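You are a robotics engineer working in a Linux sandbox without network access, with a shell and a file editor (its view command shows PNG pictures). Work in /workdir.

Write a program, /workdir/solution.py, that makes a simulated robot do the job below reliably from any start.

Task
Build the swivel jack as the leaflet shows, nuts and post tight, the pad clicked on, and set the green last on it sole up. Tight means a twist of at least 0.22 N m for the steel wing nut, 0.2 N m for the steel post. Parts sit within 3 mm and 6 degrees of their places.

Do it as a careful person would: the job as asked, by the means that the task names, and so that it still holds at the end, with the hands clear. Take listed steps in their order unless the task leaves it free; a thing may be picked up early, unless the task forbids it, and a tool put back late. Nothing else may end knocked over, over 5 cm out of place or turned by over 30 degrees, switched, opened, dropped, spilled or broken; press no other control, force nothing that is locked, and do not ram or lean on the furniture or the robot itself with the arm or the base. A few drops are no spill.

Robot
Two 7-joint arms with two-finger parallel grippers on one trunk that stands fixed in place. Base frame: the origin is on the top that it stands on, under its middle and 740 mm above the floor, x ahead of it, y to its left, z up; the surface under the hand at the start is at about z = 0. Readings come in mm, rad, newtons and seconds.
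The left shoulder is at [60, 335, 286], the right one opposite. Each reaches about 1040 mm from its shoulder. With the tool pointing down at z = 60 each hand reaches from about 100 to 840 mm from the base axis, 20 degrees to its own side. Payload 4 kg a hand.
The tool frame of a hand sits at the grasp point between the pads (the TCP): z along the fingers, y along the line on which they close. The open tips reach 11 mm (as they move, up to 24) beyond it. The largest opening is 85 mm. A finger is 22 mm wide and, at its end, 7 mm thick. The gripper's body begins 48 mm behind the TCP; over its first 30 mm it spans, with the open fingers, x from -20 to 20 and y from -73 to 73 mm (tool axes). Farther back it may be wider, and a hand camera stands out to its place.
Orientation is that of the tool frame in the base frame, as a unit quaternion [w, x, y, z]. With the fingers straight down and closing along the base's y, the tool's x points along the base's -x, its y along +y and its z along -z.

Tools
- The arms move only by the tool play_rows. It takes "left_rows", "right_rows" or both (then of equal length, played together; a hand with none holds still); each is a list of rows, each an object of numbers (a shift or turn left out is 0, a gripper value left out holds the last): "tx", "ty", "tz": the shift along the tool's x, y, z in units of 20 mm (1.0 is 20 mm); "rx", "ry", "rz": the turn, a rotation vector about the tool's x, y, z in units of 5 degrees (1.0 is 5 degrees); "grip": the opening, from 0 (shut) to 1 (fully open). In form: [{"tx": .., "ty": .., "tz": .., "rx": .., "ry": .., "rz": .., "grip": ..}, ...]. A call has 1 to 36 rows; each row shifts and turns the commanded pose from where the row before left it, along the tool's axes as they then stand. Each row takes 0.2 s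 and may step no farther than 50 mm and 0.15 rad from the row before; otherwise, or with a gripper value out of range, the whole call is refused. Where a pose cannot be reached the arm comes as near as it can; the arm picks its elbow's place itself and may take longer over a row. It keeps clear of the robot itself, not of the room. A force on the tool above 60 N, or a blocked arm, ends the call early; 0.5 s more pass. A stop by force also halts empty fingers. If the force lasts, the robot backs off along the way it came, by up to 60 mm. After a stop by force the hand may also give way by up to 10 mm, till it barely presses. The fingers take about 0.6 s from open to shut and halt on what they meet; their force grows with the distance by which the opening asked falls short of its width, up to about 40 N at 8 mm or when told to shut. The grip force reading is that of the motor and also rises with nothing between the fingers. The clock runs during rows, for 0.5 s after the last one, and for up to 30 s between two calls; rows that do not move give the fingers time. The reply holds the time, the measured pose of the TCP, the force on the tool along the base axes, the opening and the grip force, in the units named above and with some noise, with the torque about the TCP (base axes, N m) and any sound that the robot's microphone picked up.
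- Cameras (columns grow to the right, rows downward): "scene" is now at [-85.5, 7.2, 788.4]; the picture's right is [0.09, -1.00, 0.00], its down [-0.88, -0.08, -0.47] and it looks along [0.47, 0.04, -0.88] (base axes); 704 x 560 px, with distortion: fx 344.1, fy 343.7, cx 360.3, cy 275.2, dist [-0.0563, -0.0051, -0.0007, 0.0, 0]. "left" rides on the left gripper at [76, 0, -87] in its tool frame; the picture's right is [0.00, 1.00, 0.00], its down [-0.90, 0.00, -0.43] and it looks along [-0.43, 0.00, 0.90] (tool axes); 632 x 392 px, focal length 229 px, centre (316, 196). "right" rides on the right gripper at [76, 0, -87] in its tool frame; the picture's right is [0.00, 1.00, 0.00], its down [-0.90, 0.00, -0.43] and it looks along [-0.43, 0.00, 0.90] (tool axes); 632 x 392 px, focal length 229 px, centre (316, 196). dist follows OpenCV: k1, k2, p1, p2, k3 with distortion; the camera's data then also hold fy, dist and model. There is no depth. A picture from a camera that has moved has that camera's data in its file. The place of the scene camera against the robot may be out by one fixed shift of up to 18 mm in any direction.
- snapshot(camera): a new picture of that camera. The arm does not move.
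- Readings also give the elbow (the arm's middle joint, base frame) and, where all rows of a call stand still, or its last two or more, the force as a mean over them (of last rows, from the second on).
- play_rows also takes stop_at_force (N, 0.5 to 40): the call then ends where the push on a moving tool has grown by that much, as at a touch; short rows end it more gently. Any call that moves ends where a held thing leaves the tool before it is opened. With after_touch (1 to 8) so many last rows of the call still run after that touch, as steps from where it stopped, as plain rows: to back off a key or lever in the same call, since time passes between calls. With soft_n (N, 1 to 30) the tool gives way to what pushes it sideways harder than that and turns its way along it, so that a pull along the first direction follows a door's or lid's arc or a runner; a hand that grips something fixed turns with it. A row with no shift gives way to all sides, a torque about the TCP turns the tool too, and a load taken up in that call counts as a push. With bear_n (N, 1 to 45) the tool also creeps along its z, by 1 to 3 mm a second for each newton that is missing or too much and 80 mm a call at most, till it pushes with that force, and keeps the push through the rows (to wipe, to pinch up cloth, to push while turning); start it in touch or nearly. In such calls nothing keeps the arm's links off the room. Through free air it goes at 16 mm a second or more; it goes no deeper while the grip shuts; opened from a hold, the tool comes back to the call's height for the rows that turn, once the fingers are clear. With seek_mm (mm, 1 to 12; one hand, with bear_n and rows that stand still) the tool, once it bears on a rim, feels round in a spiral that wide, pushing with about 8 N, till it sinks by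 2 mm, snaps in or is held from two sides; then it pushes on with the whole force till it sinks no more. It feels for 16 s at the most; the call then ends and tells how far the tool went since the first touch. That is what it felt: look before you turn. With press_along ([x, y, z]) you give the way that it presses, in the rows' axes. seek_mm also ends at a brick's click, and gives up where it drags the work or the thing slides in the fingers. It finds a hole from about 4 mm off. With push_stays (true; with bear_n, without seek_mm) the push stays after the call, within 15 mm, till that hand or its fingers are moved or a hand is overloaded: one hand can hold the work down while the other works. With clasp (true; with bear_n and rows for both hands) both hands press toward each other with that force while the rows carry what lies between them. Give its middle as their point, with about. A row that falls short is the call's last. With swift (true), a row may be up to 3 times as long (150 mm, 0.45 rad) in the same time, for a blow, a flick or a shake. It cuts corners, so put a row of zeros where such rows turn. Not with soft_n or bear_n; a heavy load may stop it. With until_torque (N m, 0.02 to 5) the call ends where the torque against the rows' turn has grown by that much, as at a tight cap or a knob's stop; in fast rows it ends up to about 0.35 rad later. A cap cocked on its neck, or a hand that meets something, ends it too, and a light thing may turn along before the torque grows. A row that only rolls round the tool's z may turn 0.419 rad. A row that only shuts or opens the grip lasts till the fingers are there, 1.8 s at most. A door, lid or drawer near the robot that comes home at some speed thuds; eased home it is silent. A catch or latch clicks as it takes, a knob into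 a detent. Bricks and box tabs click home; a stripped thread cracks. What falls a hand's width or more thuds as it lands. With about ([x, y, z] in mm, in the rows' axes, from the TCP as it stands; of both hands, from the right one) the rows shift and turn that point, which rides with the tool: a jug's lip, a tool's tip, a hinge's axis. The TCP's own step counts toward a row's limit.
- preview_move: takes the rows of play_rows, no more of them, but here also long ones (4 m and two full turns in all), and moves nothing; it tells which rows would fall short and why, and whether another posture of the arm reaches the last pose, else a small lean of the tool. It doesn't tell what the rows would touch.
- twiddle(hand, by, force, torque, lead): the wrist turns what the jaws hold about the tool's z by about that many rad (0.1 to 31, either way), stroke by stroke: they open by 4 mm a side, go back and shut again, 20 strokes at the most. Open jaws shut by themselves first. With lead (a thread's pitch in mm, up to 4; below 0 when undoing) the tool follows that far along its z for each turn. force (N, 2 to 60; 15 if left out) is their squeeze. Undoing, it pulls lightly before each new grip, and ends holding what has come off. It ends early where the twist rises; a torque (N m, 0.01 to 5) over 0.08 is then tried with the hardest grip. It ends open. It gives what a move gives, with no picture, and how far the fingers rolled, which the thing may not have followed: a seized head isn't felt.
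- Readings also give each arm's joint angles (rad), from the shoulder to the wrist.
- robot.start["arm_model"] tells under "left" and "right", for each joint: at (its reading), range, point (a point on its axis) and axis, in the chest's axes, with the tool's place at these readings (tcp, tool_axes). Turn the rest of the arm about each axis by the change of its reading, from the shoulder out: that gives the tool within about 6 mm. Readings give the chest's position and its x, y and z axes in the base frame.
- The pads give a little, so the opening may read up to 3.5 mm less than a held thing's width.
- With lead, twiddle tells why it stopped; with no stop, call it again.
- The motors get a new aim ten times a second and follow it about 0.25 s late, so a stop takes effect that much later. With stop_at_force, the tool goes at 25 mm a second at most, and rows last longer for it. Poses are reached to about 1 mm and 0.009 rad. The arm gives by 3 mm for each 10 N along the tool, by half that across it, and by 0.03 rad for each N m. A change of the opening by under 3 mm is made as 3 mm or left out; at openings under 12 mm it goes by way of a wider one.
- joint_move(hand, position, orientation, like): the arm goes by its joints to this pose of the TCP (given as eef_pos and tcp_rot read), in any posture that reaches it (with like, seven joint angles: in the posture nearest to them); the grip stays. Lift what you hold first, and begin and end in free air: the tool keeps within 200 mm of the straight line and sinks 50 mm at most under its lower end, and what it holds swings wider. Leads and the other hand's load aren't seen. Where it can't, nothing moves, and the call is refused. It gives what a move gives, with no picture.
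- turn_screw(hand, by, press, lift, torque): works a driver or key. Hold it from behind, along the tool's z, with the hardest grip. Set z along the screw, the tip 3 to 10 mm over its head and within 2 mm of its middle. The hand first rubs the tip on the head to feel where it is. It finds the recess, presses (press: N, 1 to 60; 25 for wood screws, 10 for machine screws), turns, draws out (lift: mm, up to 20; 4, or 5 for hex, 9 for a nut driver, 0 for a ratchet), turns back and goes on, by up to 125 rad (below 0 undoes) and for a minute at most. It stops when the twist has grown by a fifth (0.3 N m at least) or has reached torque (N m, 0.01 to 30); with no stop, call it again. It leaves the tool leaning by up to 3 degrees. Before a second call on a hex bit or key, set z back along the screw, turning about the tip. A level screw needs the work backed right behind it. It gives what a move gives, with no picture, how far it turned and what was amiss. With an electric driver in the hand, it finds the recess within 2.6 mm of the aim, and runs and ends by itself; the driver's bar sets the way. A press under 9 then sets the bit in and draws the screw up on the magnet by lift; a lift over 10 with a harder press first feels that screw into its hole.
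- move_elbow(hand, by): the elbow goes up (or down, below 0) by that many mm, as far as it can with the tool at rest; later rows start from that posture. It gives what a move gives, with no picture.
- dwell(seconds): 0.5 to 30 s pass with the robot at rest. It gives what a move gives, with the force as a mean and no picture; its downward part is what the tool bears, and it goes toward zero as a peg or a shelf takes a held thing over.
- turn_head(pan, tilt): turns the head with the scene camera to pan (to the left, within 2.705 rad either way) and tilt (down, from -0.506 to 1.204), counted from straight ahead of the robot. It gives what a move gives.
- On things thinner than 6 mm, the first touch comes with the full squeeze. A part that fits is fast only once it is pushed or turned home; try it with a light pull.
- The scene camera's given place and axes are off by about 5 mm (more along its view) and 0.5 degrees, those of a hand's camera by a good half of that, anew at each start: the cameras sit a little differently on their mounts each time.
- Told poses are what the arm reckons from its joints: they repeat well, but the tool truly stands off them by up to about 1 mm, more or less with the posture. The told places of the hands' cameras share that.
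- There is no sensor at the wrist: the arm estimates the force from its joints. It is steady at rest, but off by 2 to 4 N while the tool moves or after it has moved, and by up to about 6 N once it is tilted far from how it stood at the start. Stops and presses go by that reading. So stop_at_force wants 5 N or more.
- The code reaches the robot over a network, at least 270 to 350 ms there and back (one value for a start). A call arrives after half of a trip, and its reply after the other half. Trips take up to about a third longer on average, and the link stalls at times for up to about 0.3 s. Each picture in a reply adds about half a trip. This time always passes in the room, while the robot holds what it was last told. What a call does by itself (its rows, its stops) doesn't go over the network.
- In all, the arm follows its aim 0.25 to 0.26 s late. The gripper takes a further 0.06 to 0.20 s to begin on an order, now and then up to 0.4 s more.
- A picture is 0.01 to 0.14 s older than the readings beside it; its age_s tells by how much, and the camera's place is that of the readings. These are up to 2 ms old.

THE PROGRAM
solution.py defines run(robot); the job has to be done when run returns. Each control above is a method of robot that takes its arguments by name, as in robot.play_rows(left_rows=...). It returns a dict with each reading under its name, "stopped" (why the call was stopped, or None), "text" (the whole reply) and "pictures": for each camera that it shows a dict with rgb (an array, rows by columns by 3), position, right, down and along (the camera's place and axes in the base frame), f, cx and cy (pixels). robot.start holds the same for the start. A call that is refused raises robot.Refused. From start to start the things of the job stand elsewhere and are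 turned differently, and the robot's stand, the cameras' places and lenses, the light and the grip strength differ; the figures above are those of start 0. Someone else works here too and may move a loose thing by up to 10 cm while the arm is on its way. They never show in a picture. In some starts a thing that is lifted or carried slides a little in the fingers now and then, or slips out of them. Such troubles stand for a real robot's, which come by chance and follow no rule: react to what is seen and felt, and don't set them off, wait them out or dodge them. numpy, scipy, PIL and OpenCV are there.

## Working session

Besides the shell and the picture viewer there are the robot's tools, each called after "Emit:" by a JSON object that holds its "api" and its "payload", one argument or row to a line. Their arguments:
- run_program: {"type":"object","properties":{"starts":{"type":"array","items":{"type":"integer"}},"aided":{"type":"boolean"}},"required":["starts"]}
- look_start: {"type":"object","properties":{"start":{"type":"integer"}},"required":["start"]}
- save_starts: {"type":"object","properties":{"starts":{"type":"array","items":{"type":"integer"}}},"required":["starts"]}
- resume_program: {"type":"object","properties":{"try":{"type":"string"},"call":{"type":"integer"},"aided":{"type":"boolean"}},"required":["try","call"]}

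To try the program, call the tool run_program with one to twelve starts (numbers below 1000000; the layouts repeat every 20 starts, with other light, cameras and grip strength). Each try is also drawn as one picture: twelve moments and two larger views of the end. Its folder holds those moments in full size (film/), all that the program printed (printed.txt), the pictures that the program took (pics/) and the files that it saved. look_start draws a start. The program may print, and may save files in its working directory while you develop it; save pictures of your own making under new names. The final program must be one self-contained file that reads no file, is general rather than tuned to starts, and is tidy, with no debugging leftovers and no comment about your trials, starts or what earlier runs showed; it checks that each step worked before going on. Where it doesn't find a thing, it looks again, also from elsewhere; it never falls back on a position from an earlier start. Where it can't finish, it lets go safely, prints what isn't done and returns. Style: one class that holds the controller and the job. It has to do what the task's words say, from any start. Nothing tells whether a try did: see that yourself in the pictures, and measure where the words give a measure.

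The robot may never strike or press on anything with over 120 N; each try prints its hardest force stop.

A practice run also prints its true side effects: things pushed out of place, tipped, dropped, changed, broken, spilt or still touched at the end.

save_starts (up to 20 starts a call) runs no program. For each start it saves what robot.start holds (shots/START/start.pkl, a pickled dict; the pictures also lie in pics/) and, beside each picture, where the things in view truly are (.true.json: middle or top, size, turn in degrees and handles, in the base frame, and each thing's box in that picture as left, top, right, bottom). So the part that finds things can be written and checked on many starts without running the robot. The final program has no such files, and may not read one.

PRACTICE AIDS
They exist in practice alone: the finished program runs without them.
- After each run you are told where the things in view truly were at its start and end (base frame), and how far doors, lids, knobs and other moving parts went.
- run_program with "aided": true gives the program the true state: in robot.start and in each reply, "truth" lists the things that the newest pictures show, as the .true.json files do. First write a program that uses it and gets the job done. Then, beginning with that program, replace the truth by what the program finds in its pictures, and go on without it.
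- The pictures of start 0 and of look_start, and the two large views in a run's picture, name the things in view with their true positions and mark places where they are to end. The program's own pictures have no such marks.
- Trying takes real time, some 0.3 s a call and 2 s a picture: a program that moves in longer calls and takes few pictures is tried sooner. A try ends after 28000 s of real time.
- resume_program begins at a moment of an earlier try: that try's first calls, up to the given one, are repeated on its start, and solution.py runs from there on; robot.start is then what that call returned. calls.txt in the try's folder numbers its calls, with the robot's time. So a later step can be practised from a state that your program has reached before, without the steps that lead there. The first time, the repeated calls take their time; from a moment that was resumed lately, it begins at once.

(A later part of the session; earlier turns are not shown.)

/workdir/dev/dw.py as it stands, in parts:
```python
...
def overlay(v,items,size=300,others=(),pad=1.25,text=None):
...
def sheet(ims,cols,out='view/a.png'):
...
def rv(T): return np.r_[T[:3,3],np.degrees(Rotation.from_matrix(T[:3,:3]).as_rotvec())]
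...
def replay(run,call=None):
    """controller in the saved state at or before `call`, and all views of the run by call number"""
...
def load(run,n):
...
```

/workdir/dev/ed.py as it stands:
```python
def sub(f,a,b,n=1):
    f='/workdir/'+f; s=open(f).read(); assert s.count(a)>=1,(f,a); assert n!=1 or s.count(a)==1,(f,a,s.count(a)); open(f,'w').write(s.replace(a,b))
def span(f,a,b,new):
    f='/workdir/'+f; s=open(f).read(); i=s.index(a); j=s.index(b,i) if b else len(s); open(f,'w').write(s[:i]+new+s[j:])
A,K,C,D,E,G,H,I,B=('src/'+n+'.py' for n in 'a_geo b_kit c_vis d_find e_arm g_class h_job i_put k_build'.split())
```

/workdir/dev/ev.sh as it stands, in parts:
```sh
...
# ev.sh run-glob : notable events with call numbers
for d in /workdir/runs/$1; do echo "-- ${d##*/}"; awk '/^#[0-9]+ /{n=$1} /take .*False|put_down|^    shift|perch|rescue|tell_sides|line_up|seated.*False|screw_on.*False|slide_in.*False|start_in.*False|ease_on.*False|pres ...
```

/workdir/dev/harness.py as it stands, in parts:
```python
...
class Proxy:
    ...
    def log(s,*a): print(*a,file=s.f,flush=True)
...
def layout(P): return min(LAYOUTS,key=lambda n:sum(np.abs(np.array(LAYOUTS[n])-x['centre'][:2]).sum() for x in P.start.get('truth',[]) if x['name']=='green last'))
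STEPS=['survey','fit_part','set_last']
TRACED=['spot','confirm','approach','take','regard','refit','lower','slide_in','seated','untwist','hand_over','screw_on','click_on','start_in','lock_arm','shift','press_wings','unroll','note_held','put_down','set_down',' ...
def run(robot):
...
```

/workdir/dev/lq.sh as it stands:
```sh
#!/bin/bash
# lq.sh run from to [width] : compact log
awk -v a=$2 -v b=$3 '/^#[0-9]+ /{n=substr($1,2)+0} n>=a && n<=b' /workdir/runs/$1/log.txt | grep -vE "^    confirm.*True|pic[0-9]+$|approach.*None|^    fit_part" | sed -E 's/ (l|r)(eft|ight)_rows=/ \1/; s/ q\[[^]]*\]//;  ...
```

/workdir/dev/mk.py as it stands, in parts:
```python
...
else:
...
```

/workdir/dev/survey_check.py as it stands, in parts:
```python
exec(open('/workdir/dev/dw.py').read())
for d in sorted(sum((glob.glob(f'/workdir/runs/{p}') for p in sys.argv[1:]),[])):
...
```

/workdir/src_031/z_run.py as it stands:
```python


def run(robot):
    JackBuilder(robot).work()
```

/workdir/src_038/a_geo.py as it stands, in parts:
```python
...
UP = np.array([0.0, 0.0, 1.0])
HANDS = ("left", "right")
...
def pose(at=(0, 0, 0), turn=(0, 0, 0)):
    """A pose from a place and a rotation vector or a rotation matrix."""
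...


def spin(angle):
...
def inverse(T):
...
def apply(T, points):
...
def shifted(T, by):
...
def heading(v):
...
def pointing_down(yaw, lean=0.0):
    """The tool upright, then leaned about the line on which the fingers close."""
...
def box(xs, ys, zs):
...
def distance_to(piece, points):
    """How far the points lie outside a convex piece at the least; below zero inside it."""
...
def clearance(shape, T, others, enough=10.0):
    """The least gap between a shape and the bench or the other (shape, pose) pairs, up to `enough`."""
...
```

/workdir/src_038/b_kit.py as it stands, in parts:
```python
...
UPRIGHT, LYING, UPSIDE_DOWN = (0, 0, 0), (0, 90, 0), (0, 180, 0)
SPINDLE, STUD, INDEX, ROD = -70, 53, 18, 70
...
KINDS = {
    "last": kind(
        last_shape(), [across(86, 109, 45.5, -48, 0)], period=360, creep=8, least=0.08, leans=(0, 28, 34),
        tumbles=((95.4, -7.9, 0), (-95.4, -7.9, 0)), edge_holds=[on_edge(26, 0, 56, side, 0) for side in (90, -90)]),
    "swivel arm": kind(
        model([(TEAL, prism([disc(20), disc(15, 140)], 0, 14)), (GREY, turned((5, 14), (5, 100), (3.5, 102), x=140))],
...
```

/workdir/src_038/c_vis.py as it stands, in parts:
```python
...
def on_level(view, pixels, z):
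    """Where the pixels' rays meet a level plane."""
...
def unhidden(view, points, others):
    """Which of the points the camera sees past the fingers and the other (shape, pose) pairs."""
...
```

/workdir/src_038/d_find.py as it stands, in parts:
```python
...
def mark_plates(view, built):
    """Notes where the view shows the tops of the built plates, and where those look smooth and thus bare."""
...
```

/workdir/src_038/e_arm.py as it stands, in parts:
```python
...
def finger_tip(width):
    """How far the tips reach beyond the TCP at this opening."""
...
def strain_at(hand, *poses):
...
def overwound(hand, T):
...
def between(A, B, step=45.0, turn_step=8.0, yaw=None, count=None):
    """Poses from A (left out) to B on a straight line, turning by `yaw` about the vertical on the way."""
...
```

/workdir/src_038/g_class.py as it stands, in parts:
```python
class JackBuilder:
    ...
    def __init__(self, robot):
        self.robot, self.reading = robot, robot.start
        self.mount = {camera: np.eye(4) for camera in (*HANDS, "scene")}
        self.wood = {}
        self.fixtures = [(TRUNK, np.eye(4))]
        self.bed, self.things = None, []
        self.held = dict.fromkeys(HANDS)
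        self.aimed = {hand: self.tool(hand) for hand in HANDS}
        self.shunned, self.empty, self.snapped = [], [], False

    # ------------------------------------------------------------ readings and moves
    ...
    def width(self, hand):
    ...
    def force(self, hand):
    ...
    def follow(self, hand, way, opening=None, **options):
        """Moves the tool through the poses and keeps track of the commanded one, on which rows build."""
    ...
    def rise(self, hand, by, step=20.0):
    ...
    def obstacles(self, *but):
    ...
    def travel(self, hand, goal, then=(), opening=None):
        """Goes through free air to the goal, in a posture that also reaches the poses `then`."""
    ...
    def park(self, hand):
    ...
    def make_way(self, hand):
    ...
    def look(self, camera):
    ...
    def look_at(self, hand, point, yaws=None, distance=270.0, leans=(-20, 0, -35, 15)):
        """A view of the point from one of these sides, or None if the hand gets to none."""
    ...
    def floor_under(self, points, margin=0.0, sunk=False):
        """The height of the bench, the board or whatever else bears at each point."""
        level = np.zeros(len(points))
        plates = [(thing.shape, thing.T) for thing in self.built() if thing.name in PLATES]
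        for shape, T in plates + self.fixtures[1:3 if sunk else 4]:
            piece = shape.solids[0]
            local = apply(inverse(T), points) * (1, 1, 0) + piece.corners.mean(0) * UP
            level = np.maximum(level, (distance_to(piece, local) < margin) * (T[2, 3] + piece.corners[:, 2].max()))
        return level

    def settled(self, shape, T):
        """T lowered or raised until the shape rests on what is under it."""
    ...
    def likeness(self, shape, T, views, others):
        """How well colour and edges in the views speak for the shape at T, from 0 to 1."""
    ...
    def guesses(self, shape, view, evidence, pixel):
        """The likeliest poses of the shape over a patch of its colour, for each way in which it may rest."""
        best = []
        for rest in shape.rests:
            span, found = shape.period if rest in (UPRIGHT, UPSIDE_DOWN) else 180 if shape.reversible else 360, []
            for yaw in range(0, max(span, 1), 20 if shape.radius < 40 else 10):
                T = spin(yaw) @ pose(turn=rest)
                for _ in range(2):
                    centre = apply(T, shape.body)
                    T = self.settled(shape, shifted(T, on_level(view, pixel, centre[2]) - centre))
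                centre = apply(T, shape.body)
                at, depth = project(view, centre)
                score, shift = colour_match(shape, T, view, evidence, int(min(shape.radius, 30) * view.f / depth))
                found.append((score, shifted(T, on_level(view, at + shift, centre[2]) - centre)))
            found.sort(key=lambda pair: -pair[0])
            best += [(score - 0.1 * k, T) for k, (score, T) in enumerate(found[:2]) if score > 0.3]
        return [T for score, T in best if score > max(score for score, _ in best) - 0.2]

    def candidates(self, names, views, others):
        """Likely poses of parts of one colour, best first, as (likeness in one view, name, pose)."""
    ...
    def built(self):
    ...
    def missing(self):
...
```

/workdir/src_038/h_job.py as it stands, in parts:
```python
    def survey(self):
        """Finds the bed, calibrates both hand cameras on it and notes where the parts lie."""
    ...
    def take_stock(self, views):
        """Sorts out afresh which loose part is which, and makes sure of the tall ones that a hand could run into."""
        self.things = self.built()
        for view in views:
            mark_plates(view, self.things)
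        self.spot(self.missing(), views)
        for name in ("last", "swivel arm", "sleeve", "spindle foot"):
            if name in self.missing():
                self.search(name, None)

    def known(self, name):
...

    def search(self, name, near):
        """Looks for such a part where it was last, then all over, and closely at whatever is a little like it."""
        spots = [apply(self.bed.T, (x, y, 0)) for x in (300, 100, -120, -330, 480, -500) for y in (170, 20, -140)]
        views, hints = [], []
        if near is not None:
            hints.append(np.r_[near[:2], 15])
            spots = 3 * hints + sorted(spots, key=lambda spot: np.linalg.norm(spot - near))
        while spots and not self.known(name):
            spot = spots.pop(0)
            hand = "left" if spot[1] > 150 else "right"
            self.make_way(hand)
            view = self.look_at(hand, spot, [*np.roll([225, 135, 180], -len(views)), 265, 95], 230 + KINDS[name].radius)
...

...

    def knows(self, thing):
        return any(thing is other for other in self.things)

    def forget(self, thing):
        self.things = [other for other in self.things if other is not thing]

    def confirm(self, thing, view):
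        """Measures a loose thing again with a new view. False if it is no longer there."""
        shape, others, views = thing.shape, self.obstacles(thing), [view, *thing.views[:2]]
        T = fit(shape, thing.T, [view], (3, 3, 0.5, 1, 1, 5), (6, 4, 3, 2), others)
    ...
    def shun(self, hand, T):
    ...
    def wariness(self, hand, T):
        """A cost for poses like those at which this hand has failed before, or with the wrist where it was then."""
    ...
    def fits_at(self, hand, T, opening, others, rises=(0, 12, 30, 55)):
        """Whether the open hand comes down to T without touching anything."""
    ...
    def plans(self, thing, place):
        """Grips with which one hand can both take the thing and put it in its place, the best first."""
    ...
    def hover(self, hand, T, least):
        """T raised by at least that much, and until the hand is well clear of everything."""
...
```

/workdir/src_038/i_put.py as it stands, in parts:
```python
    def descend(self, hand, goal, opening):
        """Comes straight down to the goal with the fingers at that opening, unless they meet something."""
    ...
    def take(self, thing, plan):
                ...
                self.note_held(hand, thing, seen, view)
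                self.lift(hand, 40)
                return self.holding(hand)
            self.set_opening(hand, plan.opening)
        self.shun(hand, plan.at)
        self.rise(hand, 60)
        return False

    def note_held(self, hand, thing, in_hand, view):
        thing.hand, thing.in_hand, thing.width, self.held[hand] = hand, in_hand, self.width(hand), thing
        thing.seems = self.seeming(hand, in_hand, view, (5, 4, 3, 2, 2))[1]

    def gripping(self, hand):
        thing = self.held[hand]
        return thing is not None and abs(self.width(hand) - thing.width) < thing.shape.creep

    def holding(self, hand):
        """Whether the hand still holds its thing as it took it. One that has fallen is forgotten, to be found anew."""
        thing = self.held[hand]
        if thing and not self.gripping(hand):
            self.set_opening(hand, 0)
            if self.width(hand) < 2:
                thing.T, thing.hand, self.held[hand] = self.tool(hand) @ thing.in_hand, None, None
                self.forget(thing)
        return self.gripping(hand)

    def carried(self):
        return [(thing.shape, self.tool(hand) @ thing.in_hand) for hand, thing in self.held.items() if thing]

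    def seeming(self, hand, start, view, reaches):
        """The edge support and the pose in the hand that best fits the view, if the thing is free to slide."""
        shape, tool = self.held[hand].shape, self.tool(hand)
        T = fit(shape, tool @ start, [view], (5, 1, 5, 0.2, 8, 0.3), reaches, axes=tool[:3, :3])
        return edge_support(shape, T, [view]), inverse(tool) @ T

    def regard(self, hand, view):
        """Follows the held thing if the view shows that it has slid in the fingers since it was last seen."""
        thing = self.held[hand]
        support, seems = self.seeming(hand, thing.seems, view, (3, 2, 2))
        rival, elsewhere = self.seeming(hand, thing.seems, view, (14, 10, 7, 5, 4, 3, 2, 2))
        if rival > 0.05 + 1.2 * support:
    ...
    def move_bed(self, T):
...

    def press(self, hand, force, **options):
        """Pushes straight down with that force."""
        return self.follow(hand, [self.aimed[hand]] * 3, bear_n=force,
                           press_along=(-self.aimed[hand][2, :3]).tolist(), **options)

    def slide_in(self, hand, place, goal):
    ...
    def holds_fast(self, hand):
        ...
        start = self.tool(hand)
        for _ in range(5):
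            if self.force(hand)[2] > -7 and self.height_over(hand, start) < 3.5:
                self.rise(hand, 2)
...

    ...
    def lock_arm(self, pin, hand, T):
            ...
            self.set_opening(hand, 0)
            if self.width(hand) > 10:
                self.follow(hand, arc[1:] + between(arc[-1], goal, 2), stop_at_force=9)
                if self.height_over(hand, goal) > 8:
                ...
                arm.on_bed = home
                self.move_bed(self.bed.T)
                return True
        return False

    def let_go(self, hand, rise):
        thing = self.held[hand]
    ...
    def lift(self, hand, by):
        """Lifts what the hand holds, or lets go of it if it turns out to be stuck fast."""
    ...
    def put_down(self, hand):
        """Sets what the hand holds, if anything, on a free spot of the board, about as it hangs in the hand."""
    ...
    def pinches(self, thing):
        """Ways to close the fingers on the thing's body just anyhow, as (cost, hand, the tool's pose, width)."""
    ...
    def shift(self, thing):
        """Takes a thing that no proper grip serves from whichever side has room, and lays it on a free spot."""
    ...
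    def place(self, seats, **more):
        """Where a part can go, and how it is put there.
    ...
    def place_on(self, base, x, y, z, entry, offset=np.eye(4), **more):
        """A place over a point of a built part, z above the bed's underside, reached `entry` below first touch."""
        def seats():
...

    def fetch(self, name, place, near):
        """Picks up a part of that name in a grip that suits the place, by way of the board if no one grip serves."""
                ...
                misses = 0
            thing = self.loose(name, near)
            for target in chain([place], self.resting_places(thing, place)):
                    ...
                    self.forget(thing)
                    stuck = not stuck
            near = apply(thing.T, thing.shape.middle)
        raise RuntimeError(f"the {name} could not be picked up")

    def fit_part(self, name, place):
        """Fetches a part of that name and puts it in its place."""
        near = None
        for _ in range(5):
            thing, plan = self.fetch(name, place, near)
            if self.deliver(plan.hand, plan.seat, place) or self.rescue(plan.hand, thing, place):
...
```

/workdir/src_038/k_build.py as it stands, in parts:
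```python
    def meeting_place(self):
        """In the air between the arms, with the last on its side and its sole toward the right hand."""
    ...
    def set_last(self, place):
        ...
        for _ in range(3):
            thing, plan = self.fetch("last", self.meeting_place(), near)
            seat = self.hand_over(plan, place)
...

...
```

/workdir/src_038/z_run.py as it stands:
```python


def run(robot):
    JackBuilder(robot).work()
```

```bash
cd /workdir && cat > /tmp/t1.py <<'E'
exec(open('/workdir/dev/dw.py').read())
J,V=replay('038_start120',580)
T=pose((234,-10,24)); S=KINDS['spacer']; ims=[]
for n,v in V.items():
    if n<560: continue
    sh=unhidden(v,apply(T,S.skin[::7]),J.obstacles()).mean()
    if sh>0.05:
        mark_plates(v,J.built())
        c=J.candidates(['spacer'],[v],J.obstacles())[:1]
        print(n,v.hand,round(sh,2),round(J.likeness(S,T,[v],J.obstacles()),2),[(round(s,2),rv(t)) for s,_,t in c])
        ims.append(overlay(v,[(S,T)],240,J.obstacles(),pad=4))
sheet(ims[:12],4)
E
python3 /tmp/t1.py
```

```text
564 right 0.63 0.2 [(np.float64(0.52), array([333.6, -99.1,  12.1,  -0. ,  -0. ,  -0.1]))]
575 right 0.63 0.18 [(np.float64(0.07), array([222. , -11.4,  36.3, -14.2,  89.2,  14.2]))]
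580 right 0.63 0.19 [(np.float64(0.07), array([222.3, -13.6,  36.3, -15.1,  89.1,  15.1]))]
583 right 0.51 0.17 [(np.float64(0.04), array([238. , -23.9,  36.3, -60.4,  74.5,  60.4]))]
598 right 0.63 0.19 []
601 right 0.21 0.08 []
612 left 0.19 0.04 []
```

View /workdir/view/a.png

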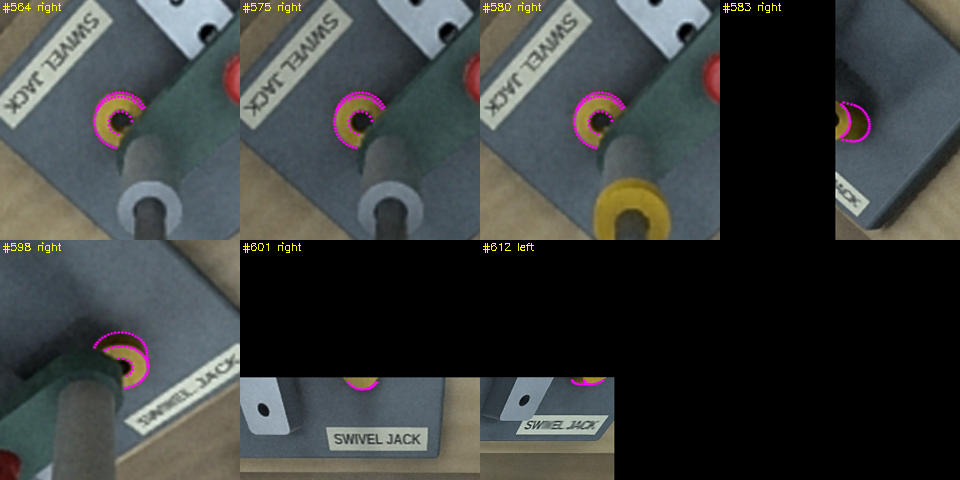

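```bash
cd /workdir && grep -n "near\b" src/[g-k]*.py | grep -v '"""' | cut -c1-140 && python3 - <<'E'
exec(open('/workdir/dev/ed.py').read())
sub(G,'''        """The height of the bench, the board or whatever else bears at each point."""''','''        """The height of the bench, the board or whatever else bears at each point. The swivel arm has room under it."""''')
sub(G,'''            level = np.maximum(level, (distance_to(piece, local) < margin) * (T[2, 3] + piece.corners[:, 2].max()))
''','''            bears = (distance_to(piece, local) < margin) & ((shape is not KINDS["swivel arm"]) | (points[:, 2] > T[2, 3]))
            level = np.maximum(level, bears * (T[2, 3] + piece.corners[:, 2].max()))
''')
sub(G,'''        best = []
        for rest in shape.rests:''','''        best, raised = [], self.floor_under(on_level(view, [pixel], 70))[0]
        for rest in shape.rests:''')
sub(G,'''            for yaw in range(0, max(span, 1), 20 if shape.radius < 40 else 10):
                T = spin(yaw) @ pose(turn=rest)
''','''            for yaw, z in product(range(0, max(span, 1), 20 if shape.radius < 40 else 10), {0, raised * (raised > 40)}):
                T = spin(yaw) @ pose(z * UP, rest)
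''')
sub(G,'''        self.shunned, self.empty, self.snapped = [], [], False
''','''        self.lost = {name: [] for name in KINDS}
        self.shunned, self.empty, self.snapped = [], [], False
''')
sub(H,"self.search(name, None)","self.search(name)")
span(H,"    def search(self, name, near):","    def knows(",'''    def search(self, name):
        """Looks for such a part where one was lost, then all over, and closely at whatever is a little like it."""
        def all_round(points):
            return [(point, lean) for point in points for lean in (-20, -55, 15)]

        views, hints, jack = [], self.lost[name][:2], apply(self.bed.T, (30, 0, 10))
        grid = [apply(self.bed.T, (x, y, 0)) for x in (300, 100, -120, -330, 480, -500) for y in (170, 20, -140)]
        if hints:
            grid.sort(key=lambda spot: np.linalg.norm(spot - hints[0]))
        spots = all_round(hints) + [(spot, -20) for spot in grid] + all_round([jack, jack])
        while spots and not self.known(name):
            spot, lean = spots.pop(0)
            hand, yaws = "left" if spot[1] > 150 else "right", np.roll([225, 135, 180], -len(views) - len(views) // 3)
            self.make_way(hand)
            view = self.look_at(hand, spot, [*yaws, 265, 95], 230 + KINDS[name].radius, (lean, lean / 2 - 10, 0, -35))
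            if view:
                mark_plates(view, self.built())
                views.append(view)
                self.spot(self.missing(), views[-3:])
                for score, _, T in self.candidates([name], [view], self.obstacles())[:1]:
                    at = apply(T, KINDS[name].middle)
                    if score > KINDS[name].least / 2 and all(np.linalg.norm(at - hint) > 70 for hint in hints):
                        hints.append(at)
                        spots = all_round([at]) + spots
        return views

    def loose(self, name):
        """A loose part of that name. If none is seen clearly, whatever is most like it is laid on the open board."""
        for _ in range(3):
            views = self.search(name)
            if self.known(name):
                return self.known(name)
            self.spot([name] * bool(self.lost[name]), views[:4], 0.3)
            doubtful = self.known(name)
            if doubtful is None:
                break
            self.shift(doubtful)
            self.forget(doubtful)
        raise RuntimeError(f"the {name} was not found")

''')
sub(H,'''    def forget(self, thing):
        self.things = [other for other in self.things if other is not thing]
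''','''    def forget(self, thing):
        """Strikes the thing off the known ones, and notes where to begin the search for it."""
        self.things = [other for other in self.things if other is not thing]
        at = np.r_[apply(thing.T, thing.shape.middle)[:2], 15]
        self.lost[thing.name] = [at, *(spot for spot in self.lost[thing.name] if np.linalg.norm(spot - at) > 70)]
''')
sub(I,"def fetch(self, name, place, near):","def fetch(self, name, place):")
sub(I,"thing = self.loose(name, near)","thing = self.loose(name)")
sub(I,'''                    stuck = not stuck
            near = apply(thing.T, thing.shape.middle)
''','''                    stuck = not stuck
''')
sub(I,'''        near = None
        for _ in range(5):
            thing, plan = self.fetch(name, place, near)''','''        for _ in range(5):
            thing, plan = self.fetch(name, place)''')
sub(I,'''                return thing
            near = apply(thing.T, thing.shape.middle)
''','''                return thing
''')
sub(B,'''        near = None
''','')
sub(B,"self.meeting_place(), near)","self.meeting_place())")
sub(B,'''            near = apply(thing.T, thing.shape.middle)
''','')
E
python3 /tmp/t1.py
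```

```text
src/h_job.py:52:    def search(self, name, near):
src/h_job.py:56:        if near is not None:
src/h_job.py:57:            hints.append(np.r_[near[:2], 15])
src/h_job.py:58:            spots = 3 * hints + sorted(spots, key=lambda spot: np.linalg.norm(spot - near))
src/h_job.py:75:    def loose(self, name, near=None):
src/h_job.py:78:            views = self.search(name, near)
src/h_job.py:81:            self.spot([name] * (near is not None), views[:4], 0.3)
src/h_job.py:87:            near = doubtful.T[:3, 3]
src/i_put.py:4:        above, near = drawn_up(goal, start[2, 3] - goal[2, 3] - 5), drawn_up(goal, 40)
src/i_put.py:5:        way = between(start, above, 5, 4) + between(above, near, 5) + between(near, goal, 5)
src/i_put.py:15:            over, near, touch = (shifted(end, z * UP - 4 * outward) for z in (45, 14, 5))
src/i_put.py:17:                self.follow(hand, between(self.aimed[hand], near, 5) + between(near, touch, 2) + between(touch, end, 2),
src/i_put.py:605:    def fetch(self, name, place, near):
src/i_put.py:614:            thing = self.loose(name, near)
src/i_put.py:631:            near = apply(thing.T, thing.shape.middle)
src/i_put.py:636:        near = None
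src/i_put.py:638:            thing, plan = self.fetch(name, place, near)
src/i_put.py:641:            near = apply(thing.T, thing.shape.middle)
src/k_build.py:76:        near = None
src/k_build.py:78:            thing, plan = self.fetch("last", self.meeting_place(), near)
src/k_build.py:82:            near = apply(thing.T, thing.shape.middle)
564 right 0.63 0.2 [(np.float64(0.52), array([333.6, -99.1,  12.1,  -0. ,  -0. ,  -0.1]))]
575 right 0.63 0.18 [(np.float64(0.19), array([233.8,  -9.3,  24. ,  -0. ,  -0. ,  -0.7]))]
580 right 0.63 0.19 [(np.float64(0.2), array([233.7,  -9.6,  24. ,  -0. ,  -0. ,   1.1]))]
583 right 0.51 0.17 [(np.float64(0.17), array([234.3, -10.3,  24. ,   0. ,   0. ,   1.1]))]
598 right 0.63 0.19 [(np.float64(0.22), array([234.5,  -9.7,  24. ,   0. ,   0. ,   1.4]))]
601 right 0.21 0.08 []
612 left 0.19 0.04 []
```

```bash
cd /workdir && cat > dev/t_near.py <<'E'
exec(open('/workdir/dev/dw.py').read())
run,n=sys.argv[1],int(sys.argv[2]); J=load(run,n); rng=np.random.default_rng(1)
arm=[t for t in J.things if t.name=='swivel arm'][0]; J.things=[t for t in J.things if t.built or t.name=='last']
for name in sys.argv[3].split(','):
    S=KINDS[name]; place=J.place_on(arm,ROD-SPINDLE,0,118,20); print(name)
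    for y in range(60,-61,-15):
        row=''
        for x in range(-115,116,15):
            T=J.settled(S,J.bed.T@pose((x,y,0))@spin(rng.uniform(0,360))@pose(turn=S.rests[1] if name in('sleeve','index pin','brass pin') else UPRIGHT)@pose(-S.middle))
            if clearance(S,shifted(T,.6*UP),J.obstacles(),1)<0 or apply(T,S.corners)[:,2].min()>26: row+=' '; continue
            t=Record(name=name,shape=S,T=T,score=.5,hand=None,built=False,views=[]); J.things.append(t)
            if next(J.plans(t,place),None): c='.'
            elif any(cost<np.inf and J.fits_at(h,at,w+10,J.obstacles()) for cost,h,at,w in sorted(J.pinches(t),key=lambda w:w[0])): c='p'
            else: c='X'
            J.things.pop(); row+=c
        print(f'{y:4d} {row}',flush=True)
E
time timeout 570 python3 dev/t_near.py 038_start120 580 spacer,pad
```

```text
spacer
  60 ..   ...   .....
  45 .     .X   .....
  30 .     XX   X....
  15 .     XX   XX...
   0 .     XX   XXX..
 -15 .     XX   XX...
 -30 .     XX   XX...
 -45 .    XXX   .....
 -60 ..   ...  ......
pad
  60 .     ..   .....
  45 .     X    p....
  30 .     X    X....
  15 .     X    XX...
   0 .     p    X....
 -15 .     X    XX...
 -30 .     X    XX...
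 -45 .     X    p....
 -60 .     ..   .....
real	7m14.399s
user	7m14.270s
sys	0m0.048s
```

```bash
cd /workdir && python3 - <<'E'
exec(open('/workdir/dev/ed.py').read())
sub(I,'''                self.lift(hand, 40)
                self.put_down(hand)
                return

''','''                self.lift(hand, 40)
                self.put_down(hand)
                return
        self.draw_out(thing)

    def touches(self, thing):
        """Ways to draw the thing aside under the shut fingertips, as (cost, hand, the tool's pose, the direction)."""
        points, others = apply(thing.T, thing.shape.skin), self.obstacles(thing)
        top = np.r_[apply(thing.T, thing.shape.middle)[:2], points[:, 2].max()]
        for way in heading(self.bed.T[:3, 0]) + np.arange(0, 360, 45):
            ahead, aside = spin(way)[:3, :2].T
            if any(clearance(thing.shape, shifted(thing.T, far * ahead + 3 * UP), others, 1) < -1.5
                   for far in (10, 20, 35)):
                continue
            for yaw, lean, share in product(range(0, 360, 90), (0, 15, 30), (-0.5, 0.1, 0.7)):
                T = pose(turn=lean * aside) @ pointing_down(way + yaw)
                tips = apply(T, box((-11, 11), (-7, 7), (finger_tip(0),)))
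                edge = tips[np.argsort(tips @ (UP + ahead / 10))[:2]].mean(0)
                at = shifted(T, top + share * ((points - top) @ ahead).max() * ahead - edge)
                for hand in HANDS:
                    cost = 2 * share + lean / 15 + overwound(hand, at) + 2 * self.wariness(hand, at)
                    yield cost + strain_at(hand, at, shifted(at, 60 * UP)), hand, at, ahead

    def draw_out(self, thing):
        """Bears on a thing that lies in a corner and slides it toward the open."""
        options = ((hand, at, ahead) for cost, hand, at, ahead in sorted(self.touches(thing), key=lambda way: way[0])
                   if cost < np.inf and all(self.fits_at(hand, shifted(at, far * ahead), 0, self.obstacles(thing))
                                            for far in (0, 12, 24, 35)))
        for hand, at, ahead in islice(options, 8):
            self.make_way(hand)
            self.shun(hand, at)
            if self.travel(hand, self.hover(hand, at, 50), [at, shifted(at, 35 * ahead)], 0):
                self.descend(hand, at, 0)
                self.press(hand, 8)
                self.press(hand, 8, 35 * ahead)
                self.rise(hand, 70, 10)
                return

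''')
sub(I,'''    def press(self, hand, force, **options):
        """Pushes straight down with that force."""
        return self.follow(hand, [self.aimed[hand]] * 3, bear_n=force,
                           press_along=(-self.aimed[hand][2, :3]).tolist(), **options)
''','''    def press(self, hand, force, aside=None, **options):
        """Pushes straight down with that force, on the spot or while moving aside."""
        start = self.aimed[hand]
        way = [start] * 3 if aside is None else between(start, shifted(start, aside), 2.5)
        return self.follow(hand, way, bear_n=force, press_along=(-start[2, :3]).tolist(), **options)
''')
E
python3 - <<'E'
s=open('/workdir/dev/t_near.py').read()
s=s.replace("range(-115,116,15)","(-31,-19,-7,43,50,58,66,74)").replace("range(60,-61,-15)","(45,30,22,15,8,0,-8,-15,-22,-30,-45)")
a=s.index("            if next(J.plans"); b=s.index("            else: c='X'")
s=s[:a]+"            if any(cost<np.inf and all(J.fits_at(h,shifted(at,f*w),0,J.obstacles(t)) for f in(0,12,24,35)) for cost,h,at,w in sorted(J.touches(t),key=lambda w:w[0])): c='d'\n"+s[b:]
open('/workdir/dev/t_near2.py','w').write(s)
E
time timeout 570 python3 dev/t_near2.py 038_start120 580 spacer,pad
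```

```text
spacer
  45 dddddddd
  30 dddddddd
  22 dddXXXXX
  15 XXXXXXXX
   8 XXXXXXXX
   0 XXXXXXXX
  -8 XXXXXXXX
 -15 XXXXXXXX
 -22 dddXXXXX
 -30 dddddddd
 -45 dddddddd
pad
  45 dd  dddd
  30  d  dddd
  22  d  dddd
  15  d  XXXX
   8  X  XXXX
   0  X  XXXX
  -8  X  XXXX
 -15  X  XXXX
 -22  d  XXXX
 -30  d  dddd
 -45 dd  dddd
real	1m45.396s
user	1m45.234s
sys	0m0.068s
```

```bash
cd /workdir && python3 - <<'E'
exec(open('/workdir/dev/ed.py').read())
sub(I,"(0, 15, 30), (-0.5, 0.1, 0.7)):","(0, 20, 40, 55), (-0.5, 0.1, 0.75)):")
sub(I,"cost = 2 * share + lean / 15 +","cost = 2 * share + lean / 20 +")
E
sed -i 's/(45,30,22,15,8,0,-8,-15,-22,-30,-45)/(22,18,15,11,8,-8,-11,-15,-18,-22)/; s/(-31,-19,-7,43,50,58,66,74)/(-19,43,50,58,74)/' dev/t_near2.py; time timeout 570 python3 dev/t_near2.py 038_start120 580 spacer,pad
```

```text
spacer
  22 ddddd
  18 ddddd
  15 dXddd
  11 XXddd
   8 XXXXX
  -8 XXXXX
 -11 XXXXX
 -15 XXXXd
 -18 XddXd
 -22 ddddd
pad
  22 d ddd
  18 d ddd
  15 d ddd
  11 X XXd
   8 X XXd
  -8 X XXX
 -11 X XXd
 -15 X XXd
 -18 d ddd
 -22 d ddd
real	1m15.461s
user	1m15.397s
sys	0m0.038s
```

```bash
cd /workdir && cat > dev/s_drag.py <<'E'
def script(J,P):
    n=layout(P); P.log("layout",n); J.survey(); bed=J.bed
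    def true(name):
        J.look('scene'); r=P.rec[-1].get('truth',[]); P.log('TRUE',[(x['name'],apply(inverse(bed.T),x['centre']).round().tolist(),x['tilt']) for x in r if x['name'].endswith(name)])
    J.fit_part("index block", J.place_on(bed, INDEX, 0, 10, 12, keyed=180))
    foot = J.fit_part("spindle foot", J.place_on(bed, SPINDLE, 0, 10, 24, keyed=180))
    s=1 if n%2 else -1
    todo=[('spacer',(46,24*s),UPRIGHT),('spacer',(-19,-26*s),UPRIGHT),('pad',(52,-22*s),UPRIGHT),('saddle',(-19,36*s),UPRIGHT)]
    for name,xy,turn in todo:
        S=KINDS[name]; seats=[J.settled(S,bed.T@pose((*xy,0),turn)@pose(-S.middle))]
        J.fit_part(name,J.place(seats.copy,fix=J.set_down)).score=0.02
    J.fit_part("bearing ring", J.place_on(foot, 0, 0, 28, 39))
    arm = J.fit_part("swivel arm", J.place_on(foot, 0, 0, 36, 31, keyed=360, nearly=6.5, tries=4, fix=J.ease_on, finish=J.press_hub))
    J.fit_part("index pin", J.place_on(arm, INDEX - SPINDLE, 0, 20, 30, drop=20, fix=J.start_in, finish=J.lock_arm))
    for t in list(J.things):
        if t.name in('spacer','pad','saddle'): J.forget(t)
    for h in HANDS: J.park(h)
    for name in('spacer','pad','saddle'): true(name)
    for name, z in (("sleeve", 50), ("spacer", 108), ("spacer", 118), ("saddle", 128)):
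        saddle = J.fit_part(name, J.place_on(arm, ROD - SPINDLE, 0, z, 138 - z))
    J.fit_part("pad", J.place_on(saddle, 0, 0, 144, 6, fine=True, finish=J.click_on))
E
sed -i "s/'press_hub','take_stock'\]/'press_hub','take_stock','draw_out']/" dev/harness.py; sed -i 's/|perch|rescue|/|perch|rescue|draw_out|/' dev/ev.sh
dev/lq.sh 038_start125 466 530 150 | grep -v move_elbow | cut -c1-150 | awk 'NR<48'
```

```text
#466 t966 r1 p[256.9,-86.9,39.2] F[1.6,0.1,1.8] Mz-0.14 w17.6 
 held index pin w17.6 in_hand [-9.7 -0.4 31.5] seems [-1.8 -0. 2. ] turn -1.8
#468 t969 r8 sf=14 p[256.1,-86.7,78.5] F[3.1,-1.1,1.4] Mz-0.49 w17.6 
 take -> True 
#470 t975 r26 p[233.0,143.9,154.0] F[1.4,1.0,-0.2] Mz-0.07 w17.6 
 regard index pin still [0.2 0.4 -0.2] turn 1.1 sup 0.60
 refit_bed [-0.3 0.3 -0.1] yaw0.01 sup0.60 True
 refit swivel arm [0.2 -0.1 0. ] sup0.46
#472 t977 r3 p[232.8,144.2,120.3] F[1.3,3.1,-0.6] Mz-0.23 w17.6 
#473 t980 r8 sf=6 p[232.5,144.3,108.0] F[1.0,2.1,-0.1] Mz-0.09 w17.6 
 lower h=20.3 of 30 off(tool) [15.5 -0.1]
 start_in right . [232.6 144.2 87.7 163. -0.1 76.3] -> True 
#474 t981 r1 p[232.4,144.2,107.6] F[0.8,2.3,0.3] Mz-0.16 w26.5 
#475 t983 r3 p[232.9,144.2,163.1] F[1.1,1.5,0.7] Mz-0.21 w26.5 
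#477 t988 r19 p[250.1,143.8,171.3] F[0.3,0.6,0.9] Mz-0.02 w85.1 
 refit_bed [0.3 -0.1 -0.1] yaw0.01 sup0.61 True
 refit swivel arm [0.4 ] sup0.43
#479 t992 r12 sf=9 p[252.3,144.9,114.9] F[0.7,-0.6,1.0] Mz0.03 w45.2 
#480 t993 r1 p[252.5,145.4,115.6] F[0.7,-0.8,1.6] Mz-0.02 w0.0 
#481 t994 r3 p[253.3,145.5,176.0] F[0.6,-0.8,0.4] Mz-0.12 w0.0 
 refit_bed [-0.2 0.1 0. ] yaw-0.00 sup0.62 True
 refit index pin [-0. -0. 0.] sup0.07
#484 t998 r10 p[307.1,113.8,151.3] F[0.9,0.4,1.7] Mz-0.16 w85.1 
 refit_bed [0.4 -0.2 -0. ] yaw-0.04 sup0.60 True
 refit index pin [-0.1 ] sup0.03
 seated <index pin [250.8 144.9 33.9 -90. ] s0.52> right [250.7 145. 33.9 -90. ] -> False 
#488 t1008 r28 p[332.0,-639.5,290.8] F[0.3,1.1,-0.1] Mz-0.22 w85.1 
#490 t1012 l12 p[254.7,143.4,169.9] F[0.6,-0.1,-0.5] Mz0.11 w85.1 
 refit_bed [-0.2 0.6 0.1] yaw0.05 sup0.69 True
 refit swivel arm [0.1 0.1 -0. ] sup0.50
#492 t1017 l11 sf=9 p[253.6,145.8,116.9] F[2.6,-0.8,0.0] Mz-0.11 w45.2 
#493 t1018 l1 p[253.6,145.8,116.9] F[2.7,-0.8,-0.1] Mz-0.11 w0.0 
#494 t1020 l3 p[253.1,145.9,176.6] F[1.4,-0.4,-1.8] Mz0.0 w0.0 
 refit_bed [-0.1 0.1 -0.1] yaw0.04 sup0.69 True
 refit index pin [-0.1 ] sup0.10
#497 t1022 l2 p[250.9,160.4,168.6] F[0.9,0.4,-1.6] Mz-0.04 w85.1 
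 refit_bed [0.1 0.2 -0. ] yaw-0.01 sup0.69 True
 refit index pin [-0.1 ] sup0.05
 seated <index pin [250.6 145.7 33.9 -90. ] s0.52> left [250.8 145.5 34. -90. ] -> False 
#500 t1029 l27 p[254.0,145.8,171.2] F[1.3,-0.4,-0.1] Mz-0.06 w84.8 
 refit_bed [0. -0.4 0. ] yaw-0.04 sup0.69 True
 refit swivel arm [-0.4 ] sup0.42
#502 t1033 l11 sf=9 p[254.4,145.2,115.7] F[2.4,-0.7,0.1] Mz0.15 w44.8 
#503 t1034 l1 p[254.3,145.3,115.9] F[1.9,-0.8,-0.6] Mz0.15 w0.0 
#504 t1036 l3 p[253.8,144.8,176.5] F[1.6,0.0,-1.4] Mz0.0 w0.0 
 refit_bed [-0.1 0.2 0.1] yaw-0.01 sup0.69 True
 refit index pin [-0.1 0.1 0. ] sup0.09
```

```bash
cd /workdir && dev/lq.sh 038_start138 418 482 150 | grep -v move_elbow | cut -c1-150 | grep -E "approach|held|regard|refit |lower|ease_on|sf=8|put_down|shun"
```

```text
 approach <swivel arm [486.8 87.6 12. 122.6] s0.19> . -> <plan left c1.3 at[452.3 141.5 37.1] lean0 slant0 open53.5> 
 held swivel arm w35.2 in_hand [-4. -0.9 -25.2] seems [-0.3 0.5 2.5] turn 0.6
 regard swivel arm still [-0.2 0.5 0.4] turn 0.1 sup 0.31
 refit spindle foot [0.2 0.2 -0. ] sup0.25
#431 t883 l12 sf=8 p[302.3,119.4,90.8] F[-0.3,-1.0,-4.0] Mz0.1 w35.2 r11 FORCE
 lower h=15.2 of 31 off(tool) [-0.6 1. ]
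 ease_on left . [301.3 120. 75.6 127.1 127.4 -0. ] -> False 
 shun left [301.3 120. 75.6 127.1 127.4 -0. ] -> None 
 regard swivel arm SLID [-8.6 0.3 5.4] turn 17.5 sup 0.29
 refit spindle foot [0.1 ] sup0.29
#437 t892 l12 sf=8 p[301.4,122.1,92.2] F[-2.4,-1.0,0.0] Mz0.0 w35.2 r11 FORCE
 lower h=14.3 of 31 off(tool) [-4.9 0.3]
 ease_on left . [301.1 122.8 77.9 117.9 117.8 -18.1] -> False 
 shun left [301.1 122.8 77.9 117.9 117.8 -18.1] -> None 
 regard swivel arm still [0.3 -0.4 0.4] turn -0.4 sup 0.09
 refit spindle foot [0.1 ] sup0.27
#443 t901 l12 sf=8 p[301.5,122.8,92.7] F[-1.3,-0.9,-3.5] Mz0.0 w35.6 r11 FORCE
 lower h=14.8 of 31 off(tool) [-4.6 0.2]
 ease_on left . [301.3 123. 77.9 117.9 117.9 -18.1] -> False 
 shun left [301.3 123. 77.9 117.9 117.9 -18.1] -> None 
 regard swivel arm SLID [-0.2 -0.3 -0.2] turn -0.6 sup 0.08
 refit spindle foot [-0. 0.1 -0. ] sup0.28
#449 t911 l12 sf=8 p[302.1,122.7,92.6] F[-2.1,-1.1,-3.7] Mz-0.01 w35.2 r11 FORCE
 lower h=15.1 of 31 off(tool) [-4.9 0.5]
 ease_on left . [301.5 123.3 77.5 117.9 118.5 -17.5] -> False 
 shun left [301.5 123.3 77.5 117.9 118.5 -17.5] -> None 
 put_down left -> None 
 approach <swivel arm [450.3 219.9 12. -89.5] s0.39> . -> <plan right.8 at[450.9 155.9 37.1] lean0 slant0 open53.5> 
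 held swivel arm w36.1 in_hand [-2.4 -0.2 -25.2] seems [0.1 0. 0.1] turn -0.2
 regard swivel arm still [0.3 0.3 0.6] turn -0.2 sup 0.47
 refit spindle foot [-0. 0. -0.] sup0.40
#470 t952 r13 sf=8 p[300.5,118.4,84.5] F[-0.2,-0.7,-5.9] Mz-0.12 w36.1 r13 FORCE
 lower h=8.8 of 31 off(tool) [-0.2 -0.3]
 ease_on right . [300.8 118.6 75.7 -127.5 -127. -0.1] -> False 
 shun right [300.8 118.6 75.7 -127.5 -127. -0.1] -> None 
 regard swivel arm SLID [-7.5 0.6 2.7] turn 9.7 sup 0.49
 refit spindle foot [0. -0.1 -0. ] sup0.43
#476 t961 r12 sf=8 p[300.6,122.2,77.3] F[0.3,0.7,-4.7] Mz0.03 w36.1 
 lower h=0.2 of 31 off(tool) [0. 0.4]
 ease_on right . [300.2 122.2 77.1 122.6 122. -10.3] -> True 
 lower h=-0.0 of 28 off(tool) [-0.2 0.6]
```

```bash
cd /workdir && python3 - <<'E'
exec(open('/workdir/dev/ed.py').read())
sub(I,'''            if self.width(hand) > 10:
                self.follow(hand, arc[1:]''','''            found = self.width(hand) > 10
            if found:
                self.follow(hand, arc[1:]''')
sub(I,'''                self.move_bed(self.bed.T)
                return True
''','''                self.move_bed(self.bed.T)
                return True
            if not found:
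                break
''')
E
python3 dev/mk.py dev/s_drag.py; awk 'length>120{print FILENAME":"FNR": "length": "$0}' src/*.py
```

```text
src/g_class.py:222: 122:             bears = (distance_to(piece, local) < margin) & ((shape is not KINDS["swivel arm"]) | (points[:, 2] > T[2, 3]))
```

Emit:
{"api": "run_program", "payload": {
  "starts": [40,41,42,43],
  "aided": true
}}

```text
start 40: the program ran to its end; ended at 1583 s after 744 calls; force stops 0; side effects: none; picture: runs/039_start40/film.png
truly, at the start (base frame, mm): spindle foot middle [253.0, 258.0, 40.0], turned -90.0 degrees; steel washer middle [223.0, 435.0, 22.0], turned -90.0 degrees; steel washer middle [273.0, 435.0, 22.0], turned -90.0 degrees; index block middle [284.0, 389.0, 25.0], turned 85.0 degrees; brass bearing ring middle [174.0, -301.0, 16.0], turned -48.0 degrees; swivel arm middle [398.0, 169.0, 63.0], turned 105.0 degrees; black collar middle [276.0, -253.0, 16.0], turned 170.0 degrees; brass last pin middle [438.0, -127.0, 33.0], turned -90.0 degrees; red index pin middle [484.0, -180.0, 26.0], turned 165.0 degrees; long toe sleeve middle [491.0, -234.0, 29.0], turned 31.0 degrees; yellow spacer middle [233.0, -118.0, 17.0], turned -162.0 degrees; yellow spacer middle [334.0, -100.0, 17.0], turned -7.0 degrees; toe saddle middle [447.0, -74.0, 23.0], turned -14.0 degrees; green last middle [441.0, 410.0, 66.0], turned 121.0 degrees; steel wing nut middle [184.0, -101.0, 21.0], turned 176.0 degrees; steel wing nut middle [342.0, -334.0, 21.0], turned -126.0 degrees
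truly, at the end (base frame, mm): spindle foot middle [251.0, 132.0, 52.0], turned -90.0 degrees; steel washer middle [223.0, 435.0, 22.0], turned -90.0 degrees; steel washer middle [273.0, 435.0, 22.0], turned -90.0 degrees; index block middle [251.0, 45.0, 37.0], turned 90.0 degrees; brass bearing ring middle [251.0, 132.0, 46.0], turned -48.0 degrees; swivel arm middle [252.0, 65.0, 101.0], turned -90.0 degrees; black collar middle [276.0, -253.0, 16.0], turned 170.0 degrees; brass last pin middle [438.0, -127.0, 33.0], turned -90.0 degrees; red index pin middle [251.0, 44.0, 60.0], turned 173.0 degrees; long toe sleeve middle [252.0, -8.0, 93.0], turned 30.0 degrees; yellow spacer middle [251.0, -8.0, 137.0], turned 137.0 degrees; yellow spacer middle [252.0, -8.0, 127.0], turned 163.0 degrees; toe saddle middle [215.0, 82.0, 35.0], turned -14.0 degrees; green last middle [441.0, 410.0, 66.0], turned 121.0 degrees; steel wing nut middle [180.0, -101.0, 20.0], turned 176.0 degrees; steel wing nut middle [341.0, -336.0, 20.0], turned -126.0 degrees
in fit_part
    thing, plan = self.fetch(name, place)
                  ~~~~~~~~~~^^^^^^^^^^^^^
  File "solution.py", line 2113, in fetch
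    thing = self.loose(name)
  File "solution.py", line 1241, in loose
    raise RuntimeError(f"the {name} was not found")
RuntimeError: the saddle was not found

start 41: the program ran to its end; ended at 1020 s after 479 calls; force stops 0; side effects: none; picture: runs/039_start41/film.png
truly, at the start (base frame, mm): spindle foot middle [253.0, 408.0, 40.0], turned -90.0 degrees; steel washer middle [223.0, 585.0, 22.0], turned -90.0 degrees; steel washer middle [273.0, 585.0, 22.0], turned -90.0 degrees; index block middle [191.0, 535.0, 25.0], turned 109.0 degrees; brass bearing ring middle [189.0, -191.0, 16.0], turned 155.0 degrees; swivel arm middle [415.0, 213.0, 63.0], turned 93.0 degrees; black collar middle [171.0, -39.0, 16.0], turned -178.0 degrees; brass last pin middle [438.0, 23.0, 33.0], turned -90.0 degrees; red index pin middle [384.0, -153.0, 21.0], turned 61.0 degrees; long toe sleeve middle [404.0, -23.0, 41.0], turned 28.0 degrees; yellow spacer middle [253.0, -52.0, 17.0], turned -32.0 degrees; yellow spacer middle [20.0, 110.0, 5.0], turned -37.0 degrees; toe saddle middle [416.0, -83.0, 23.0], turned 39.0 degrees; green last middle [469.0, 516.0, 66.0], turned -14.0 degrees; steel wing nut middle [288.0, -167.0, 21.0], turned 27.0 degrees; steel wing nut middle [309.0, -3.0, 21.0], turned -1.0 degrees
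truly, at the end (base frame, mm): spindle foot middle [252.0, 283.0, 52.0], turned -90.0 degrees; steel washer middle [273.0, 585.0, 22.0], turned -90.0 degrees; index block middle [251.0, 195.0, 37.0], turned 90.0 degrees; brass bearing ring middle [252.0, 282.0, 46.0], turned 35.0 degrees; swivel arm middle [252.0, 215.0, 101.0], turned -90.0 degrees; black collar middle [171.0, -39.0, 16.0], turned -178.0 degrees; brass last pin middle [438.0, 23.0, 33.0], turned -90.0 degrees; red index pin middle [252.0, 195.0, 60.0], turned 100.0 degrees; long toe sleeve middle [251.0, 143.0, 93.0], turned 20.0 degrees; yellow spacer middle [251.0, 143.0, 127.0], turned 60.0 degrees; yellow spacer middle [252.0, 143.0, 137.0], turned 174.0 degrees; toe saddle middle [288.0, 232.0, 35.0], turned 38.0 degrees; green last middle [469.0, 516.0, 66.0], turned -14.0 degrees; steel wing nut middle [286.0, -169.0, 20.0], turned 27.0 degrees; steel wing nut middle [306.0, -3.0, 20.0], turned -1.0 degrees; steel post middle [256.0, 17.0, 26.0], turned -29.0 degrees
in fit_part
    thing, plan = self.fetch(name, place)
                  ~~~~~~~~~~^^^^^^^^^^^^^
  File "solution.py", line 2113, in fetch
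    thing = self.loose(name)
  File "solution.py", line 1241, in loose
    raise RuntimeError(f"the {name} was not found")
RuntimeError: the saddle was not found

start 42: the program ran to its end; ended at 1070 s after 507 calls; force stops 0; side effects: none; picture: runs/039_start42/film.png
truly, at the start (base frame, mm): spindle foot middle [303.0, 308.0, 40.0], turned -90.0 degrees; steel washer middle [273.0, 485.0, 22.0], turned -90.0 degrees; steel washer middle [323.0, 485.0, 22.0], turned -90.0 degrees; index block middle [353.0, 411.0, 25.0], turned 78.0 degrees; brass bearing ring middle [140.0, -190.0, 4.0], turned 14.0 degrees; swivel arm middle [414.0, 97.0, 63.0], turned -88.0 degrees; black collar middle [366.0, -189.0, 16.0], turned 121.0 degrees; brass last pin middle [488.0, -77.0, 33.0], turned -90.0 degrees; red index pin middle [492.0, -191.0, 21.0], turned -62.0 degrees; long toe sleeve middle [481.0, -36.0, 41.0], turned 68.0 degrees; yellow spacer middle [167.0, 37.0, 5.0], turned -38.0 degrees; yellow spacer middle [211.0, -114.0, 12.0], turned -67.0 degrees; toe saddle middle [432.0, -296.0, 23.0], turned -80.0 degrees; green last middle [459.0, 377.0, 66.0], turned -90.0 degrees; steel wing nut middle [326.0, -71.0, 20.0], turned 73.0 degrees; steel wing nut middle [283.0, -163.0, 20.0], turned 56.0 degrees
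truly, at the end (base frame, mm): spindle foot middle [302.0, 183.0, 52.0], turned -90.0 degrees; steel washer middle [273.0, 485.0, 22.0], turned -90.0 degrees; steel washer middle [323.0, 485.0, 22.0], turned -90.0 degrees; index block middle [301.0, 95.0, 37.0], turned -90.0 degrees; swivel arm middle [302.0, 115.0, 101.0], turned -89.0 degrees; black collar middle [366.0, -189.0, 16.0], turned 121.0 degrees; brass last pin middle [488.0, -77.0, 33.0], turned -90.0 degrees; red index pin middle [302.0, 95.0, 60.0], turned -56.0 degrees; long toe sleeve middle [303.0, 43.0, 93.0], turned 68.0 degrees; yellow spacer middle [303.0, 43.0, 137.0], turned -115.0 degrees; yellow spacer middle [303.0, 42.0, 127.0], turned -135.0 degrees; toe saddle middle [265.0, 133.0, 35.0], turned -80.0 degrees; green last middle [459.0, 377.0, 66.0], turned -90.0 degrees; steel wing nut middle [326.0, -71.0, 20.0], turned 73.0 degrees; steel wing nut middle [283.0, -163.0, 20.0], turned 56.0 degrees; steel post middle [392.0, -43.0, 26.0], turned 82.0 degrees
in fit_part
    thing, plan = self.fetch(name, place)
                  ~~~~~~~~~~^^^^^^^^^^^^^
  File "solution.py", line 2113, in fetch
    thing = self.loose(name)
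  File "solution.py", line 1241, in loose
    raise RuntimeError(f"the {name} was not found")
RuntimeError: the saddle was not found

start 43: the program ran to its end; ended at 954 s after 482 calls; force stops 0; side effects: none; picture: runs/039_start43/film.png
truly, at the start (base frame, mm): spindle foot middle [303.0, 308.0, 40.0], turned -90.0 degrees; steel washer middle [273.0, 485.0, 22.0], turned -90.0 degrees; steel washer middle [323.0, 485.0, 22.0], turned -90.0 degrees; index block middle [203.0, 499.0, 22.0], turned -42.0 degrees; brass bearing ring middle [125.0, -200.0, 4.0], turned -74.0 degrees; swivel arm middle [432.0, 156.0, 63.0], turned 77.0 degrees; black collar middle [384.0, -256.0, 16.0], turned 90.0 degrees; brass last pin middle [488.0, -77.0, 33.0], turned -90.0 degrees; red index pin middle [519.0, -160.0, 21.0], turned 169.0 degrees; long toe sleeve middle [472.0, -351.0, 10.0], turned 176.0 degrees; yellow spacer middle [387.0, -183.0, 17.0], turned 138.0 degrees; yellow spacer middle [112.0, 39.0, 5.0], turned -146.0 degrees; toe saddle middle [502.0, -245.0, 23.0], turned -29.0 degrees; green last middle [502.0, 475.0, 66.0], turned -54.0 degrees; steel wing nut middle [230.0, -98.0, 21.0], turned 16.0 degrees; steel wing nut middle [238.0, -157.0, 21.0], turned 98.0 degrees
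truly, at the end (base frame, mm): spindle foot middle [302.0, 183.0, 52.0], turned -90.0 degrees; steel washer middle [273.0, 485.0, 22.0], turned -90.0 degrees; steel washer middle [323.0, 485.0, 22.0], turned -90.0 degrees; index block middle [301.0, 95.0, 37.0], turned -90.0 degrees; swivel arm middle [301.0, 115.0, 101.0], turned -90.0 degrees; black collar middle [384.0, -256.0, 16.0], turned 90.0 degrees; brass last pin middle [488.0, -77.0, 33.0], turned -90.0 degrees; red index pin middle [302.0, 95.0, 60.0], turned 36.0 degrees; long toe sleeve middle [302.0, 43.0, 93.0], turned -159.0 degrees; yellow spacer middle [302.0, 42.0, 127.0], turned 122.0 degrees; yellow spacer middle [302.0, 43.0, 137.0], turned 138.0 degrees; toe saddle middle [338.0, 133.0, 35.0], turned -59.0 degrees; green last middle [502.0, 475.0, 66.0], turned -54.0 degrees; steel wing nut middle [227.0, -99.0, 20.0], turned 16.0 degrees; steel wing nut middle [237.0, -154.0, 20.0], turned 98.0 degrees; steel post middle [172.0, -63.0, 14.0], turned -124.0 degrees
in fit_part
    thing, plan = self.fetch(name, place)
                  ~~~~~~~~~~^^^^^^^^^^^^^
  File "solution.py", line 2113, in fetch
    thing = self.loose(name)
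  File "solution.py", line 1241, in loose
    raise RuntimeError(f"the {name} was not found")
RuntimeError: the saddle was not found
```

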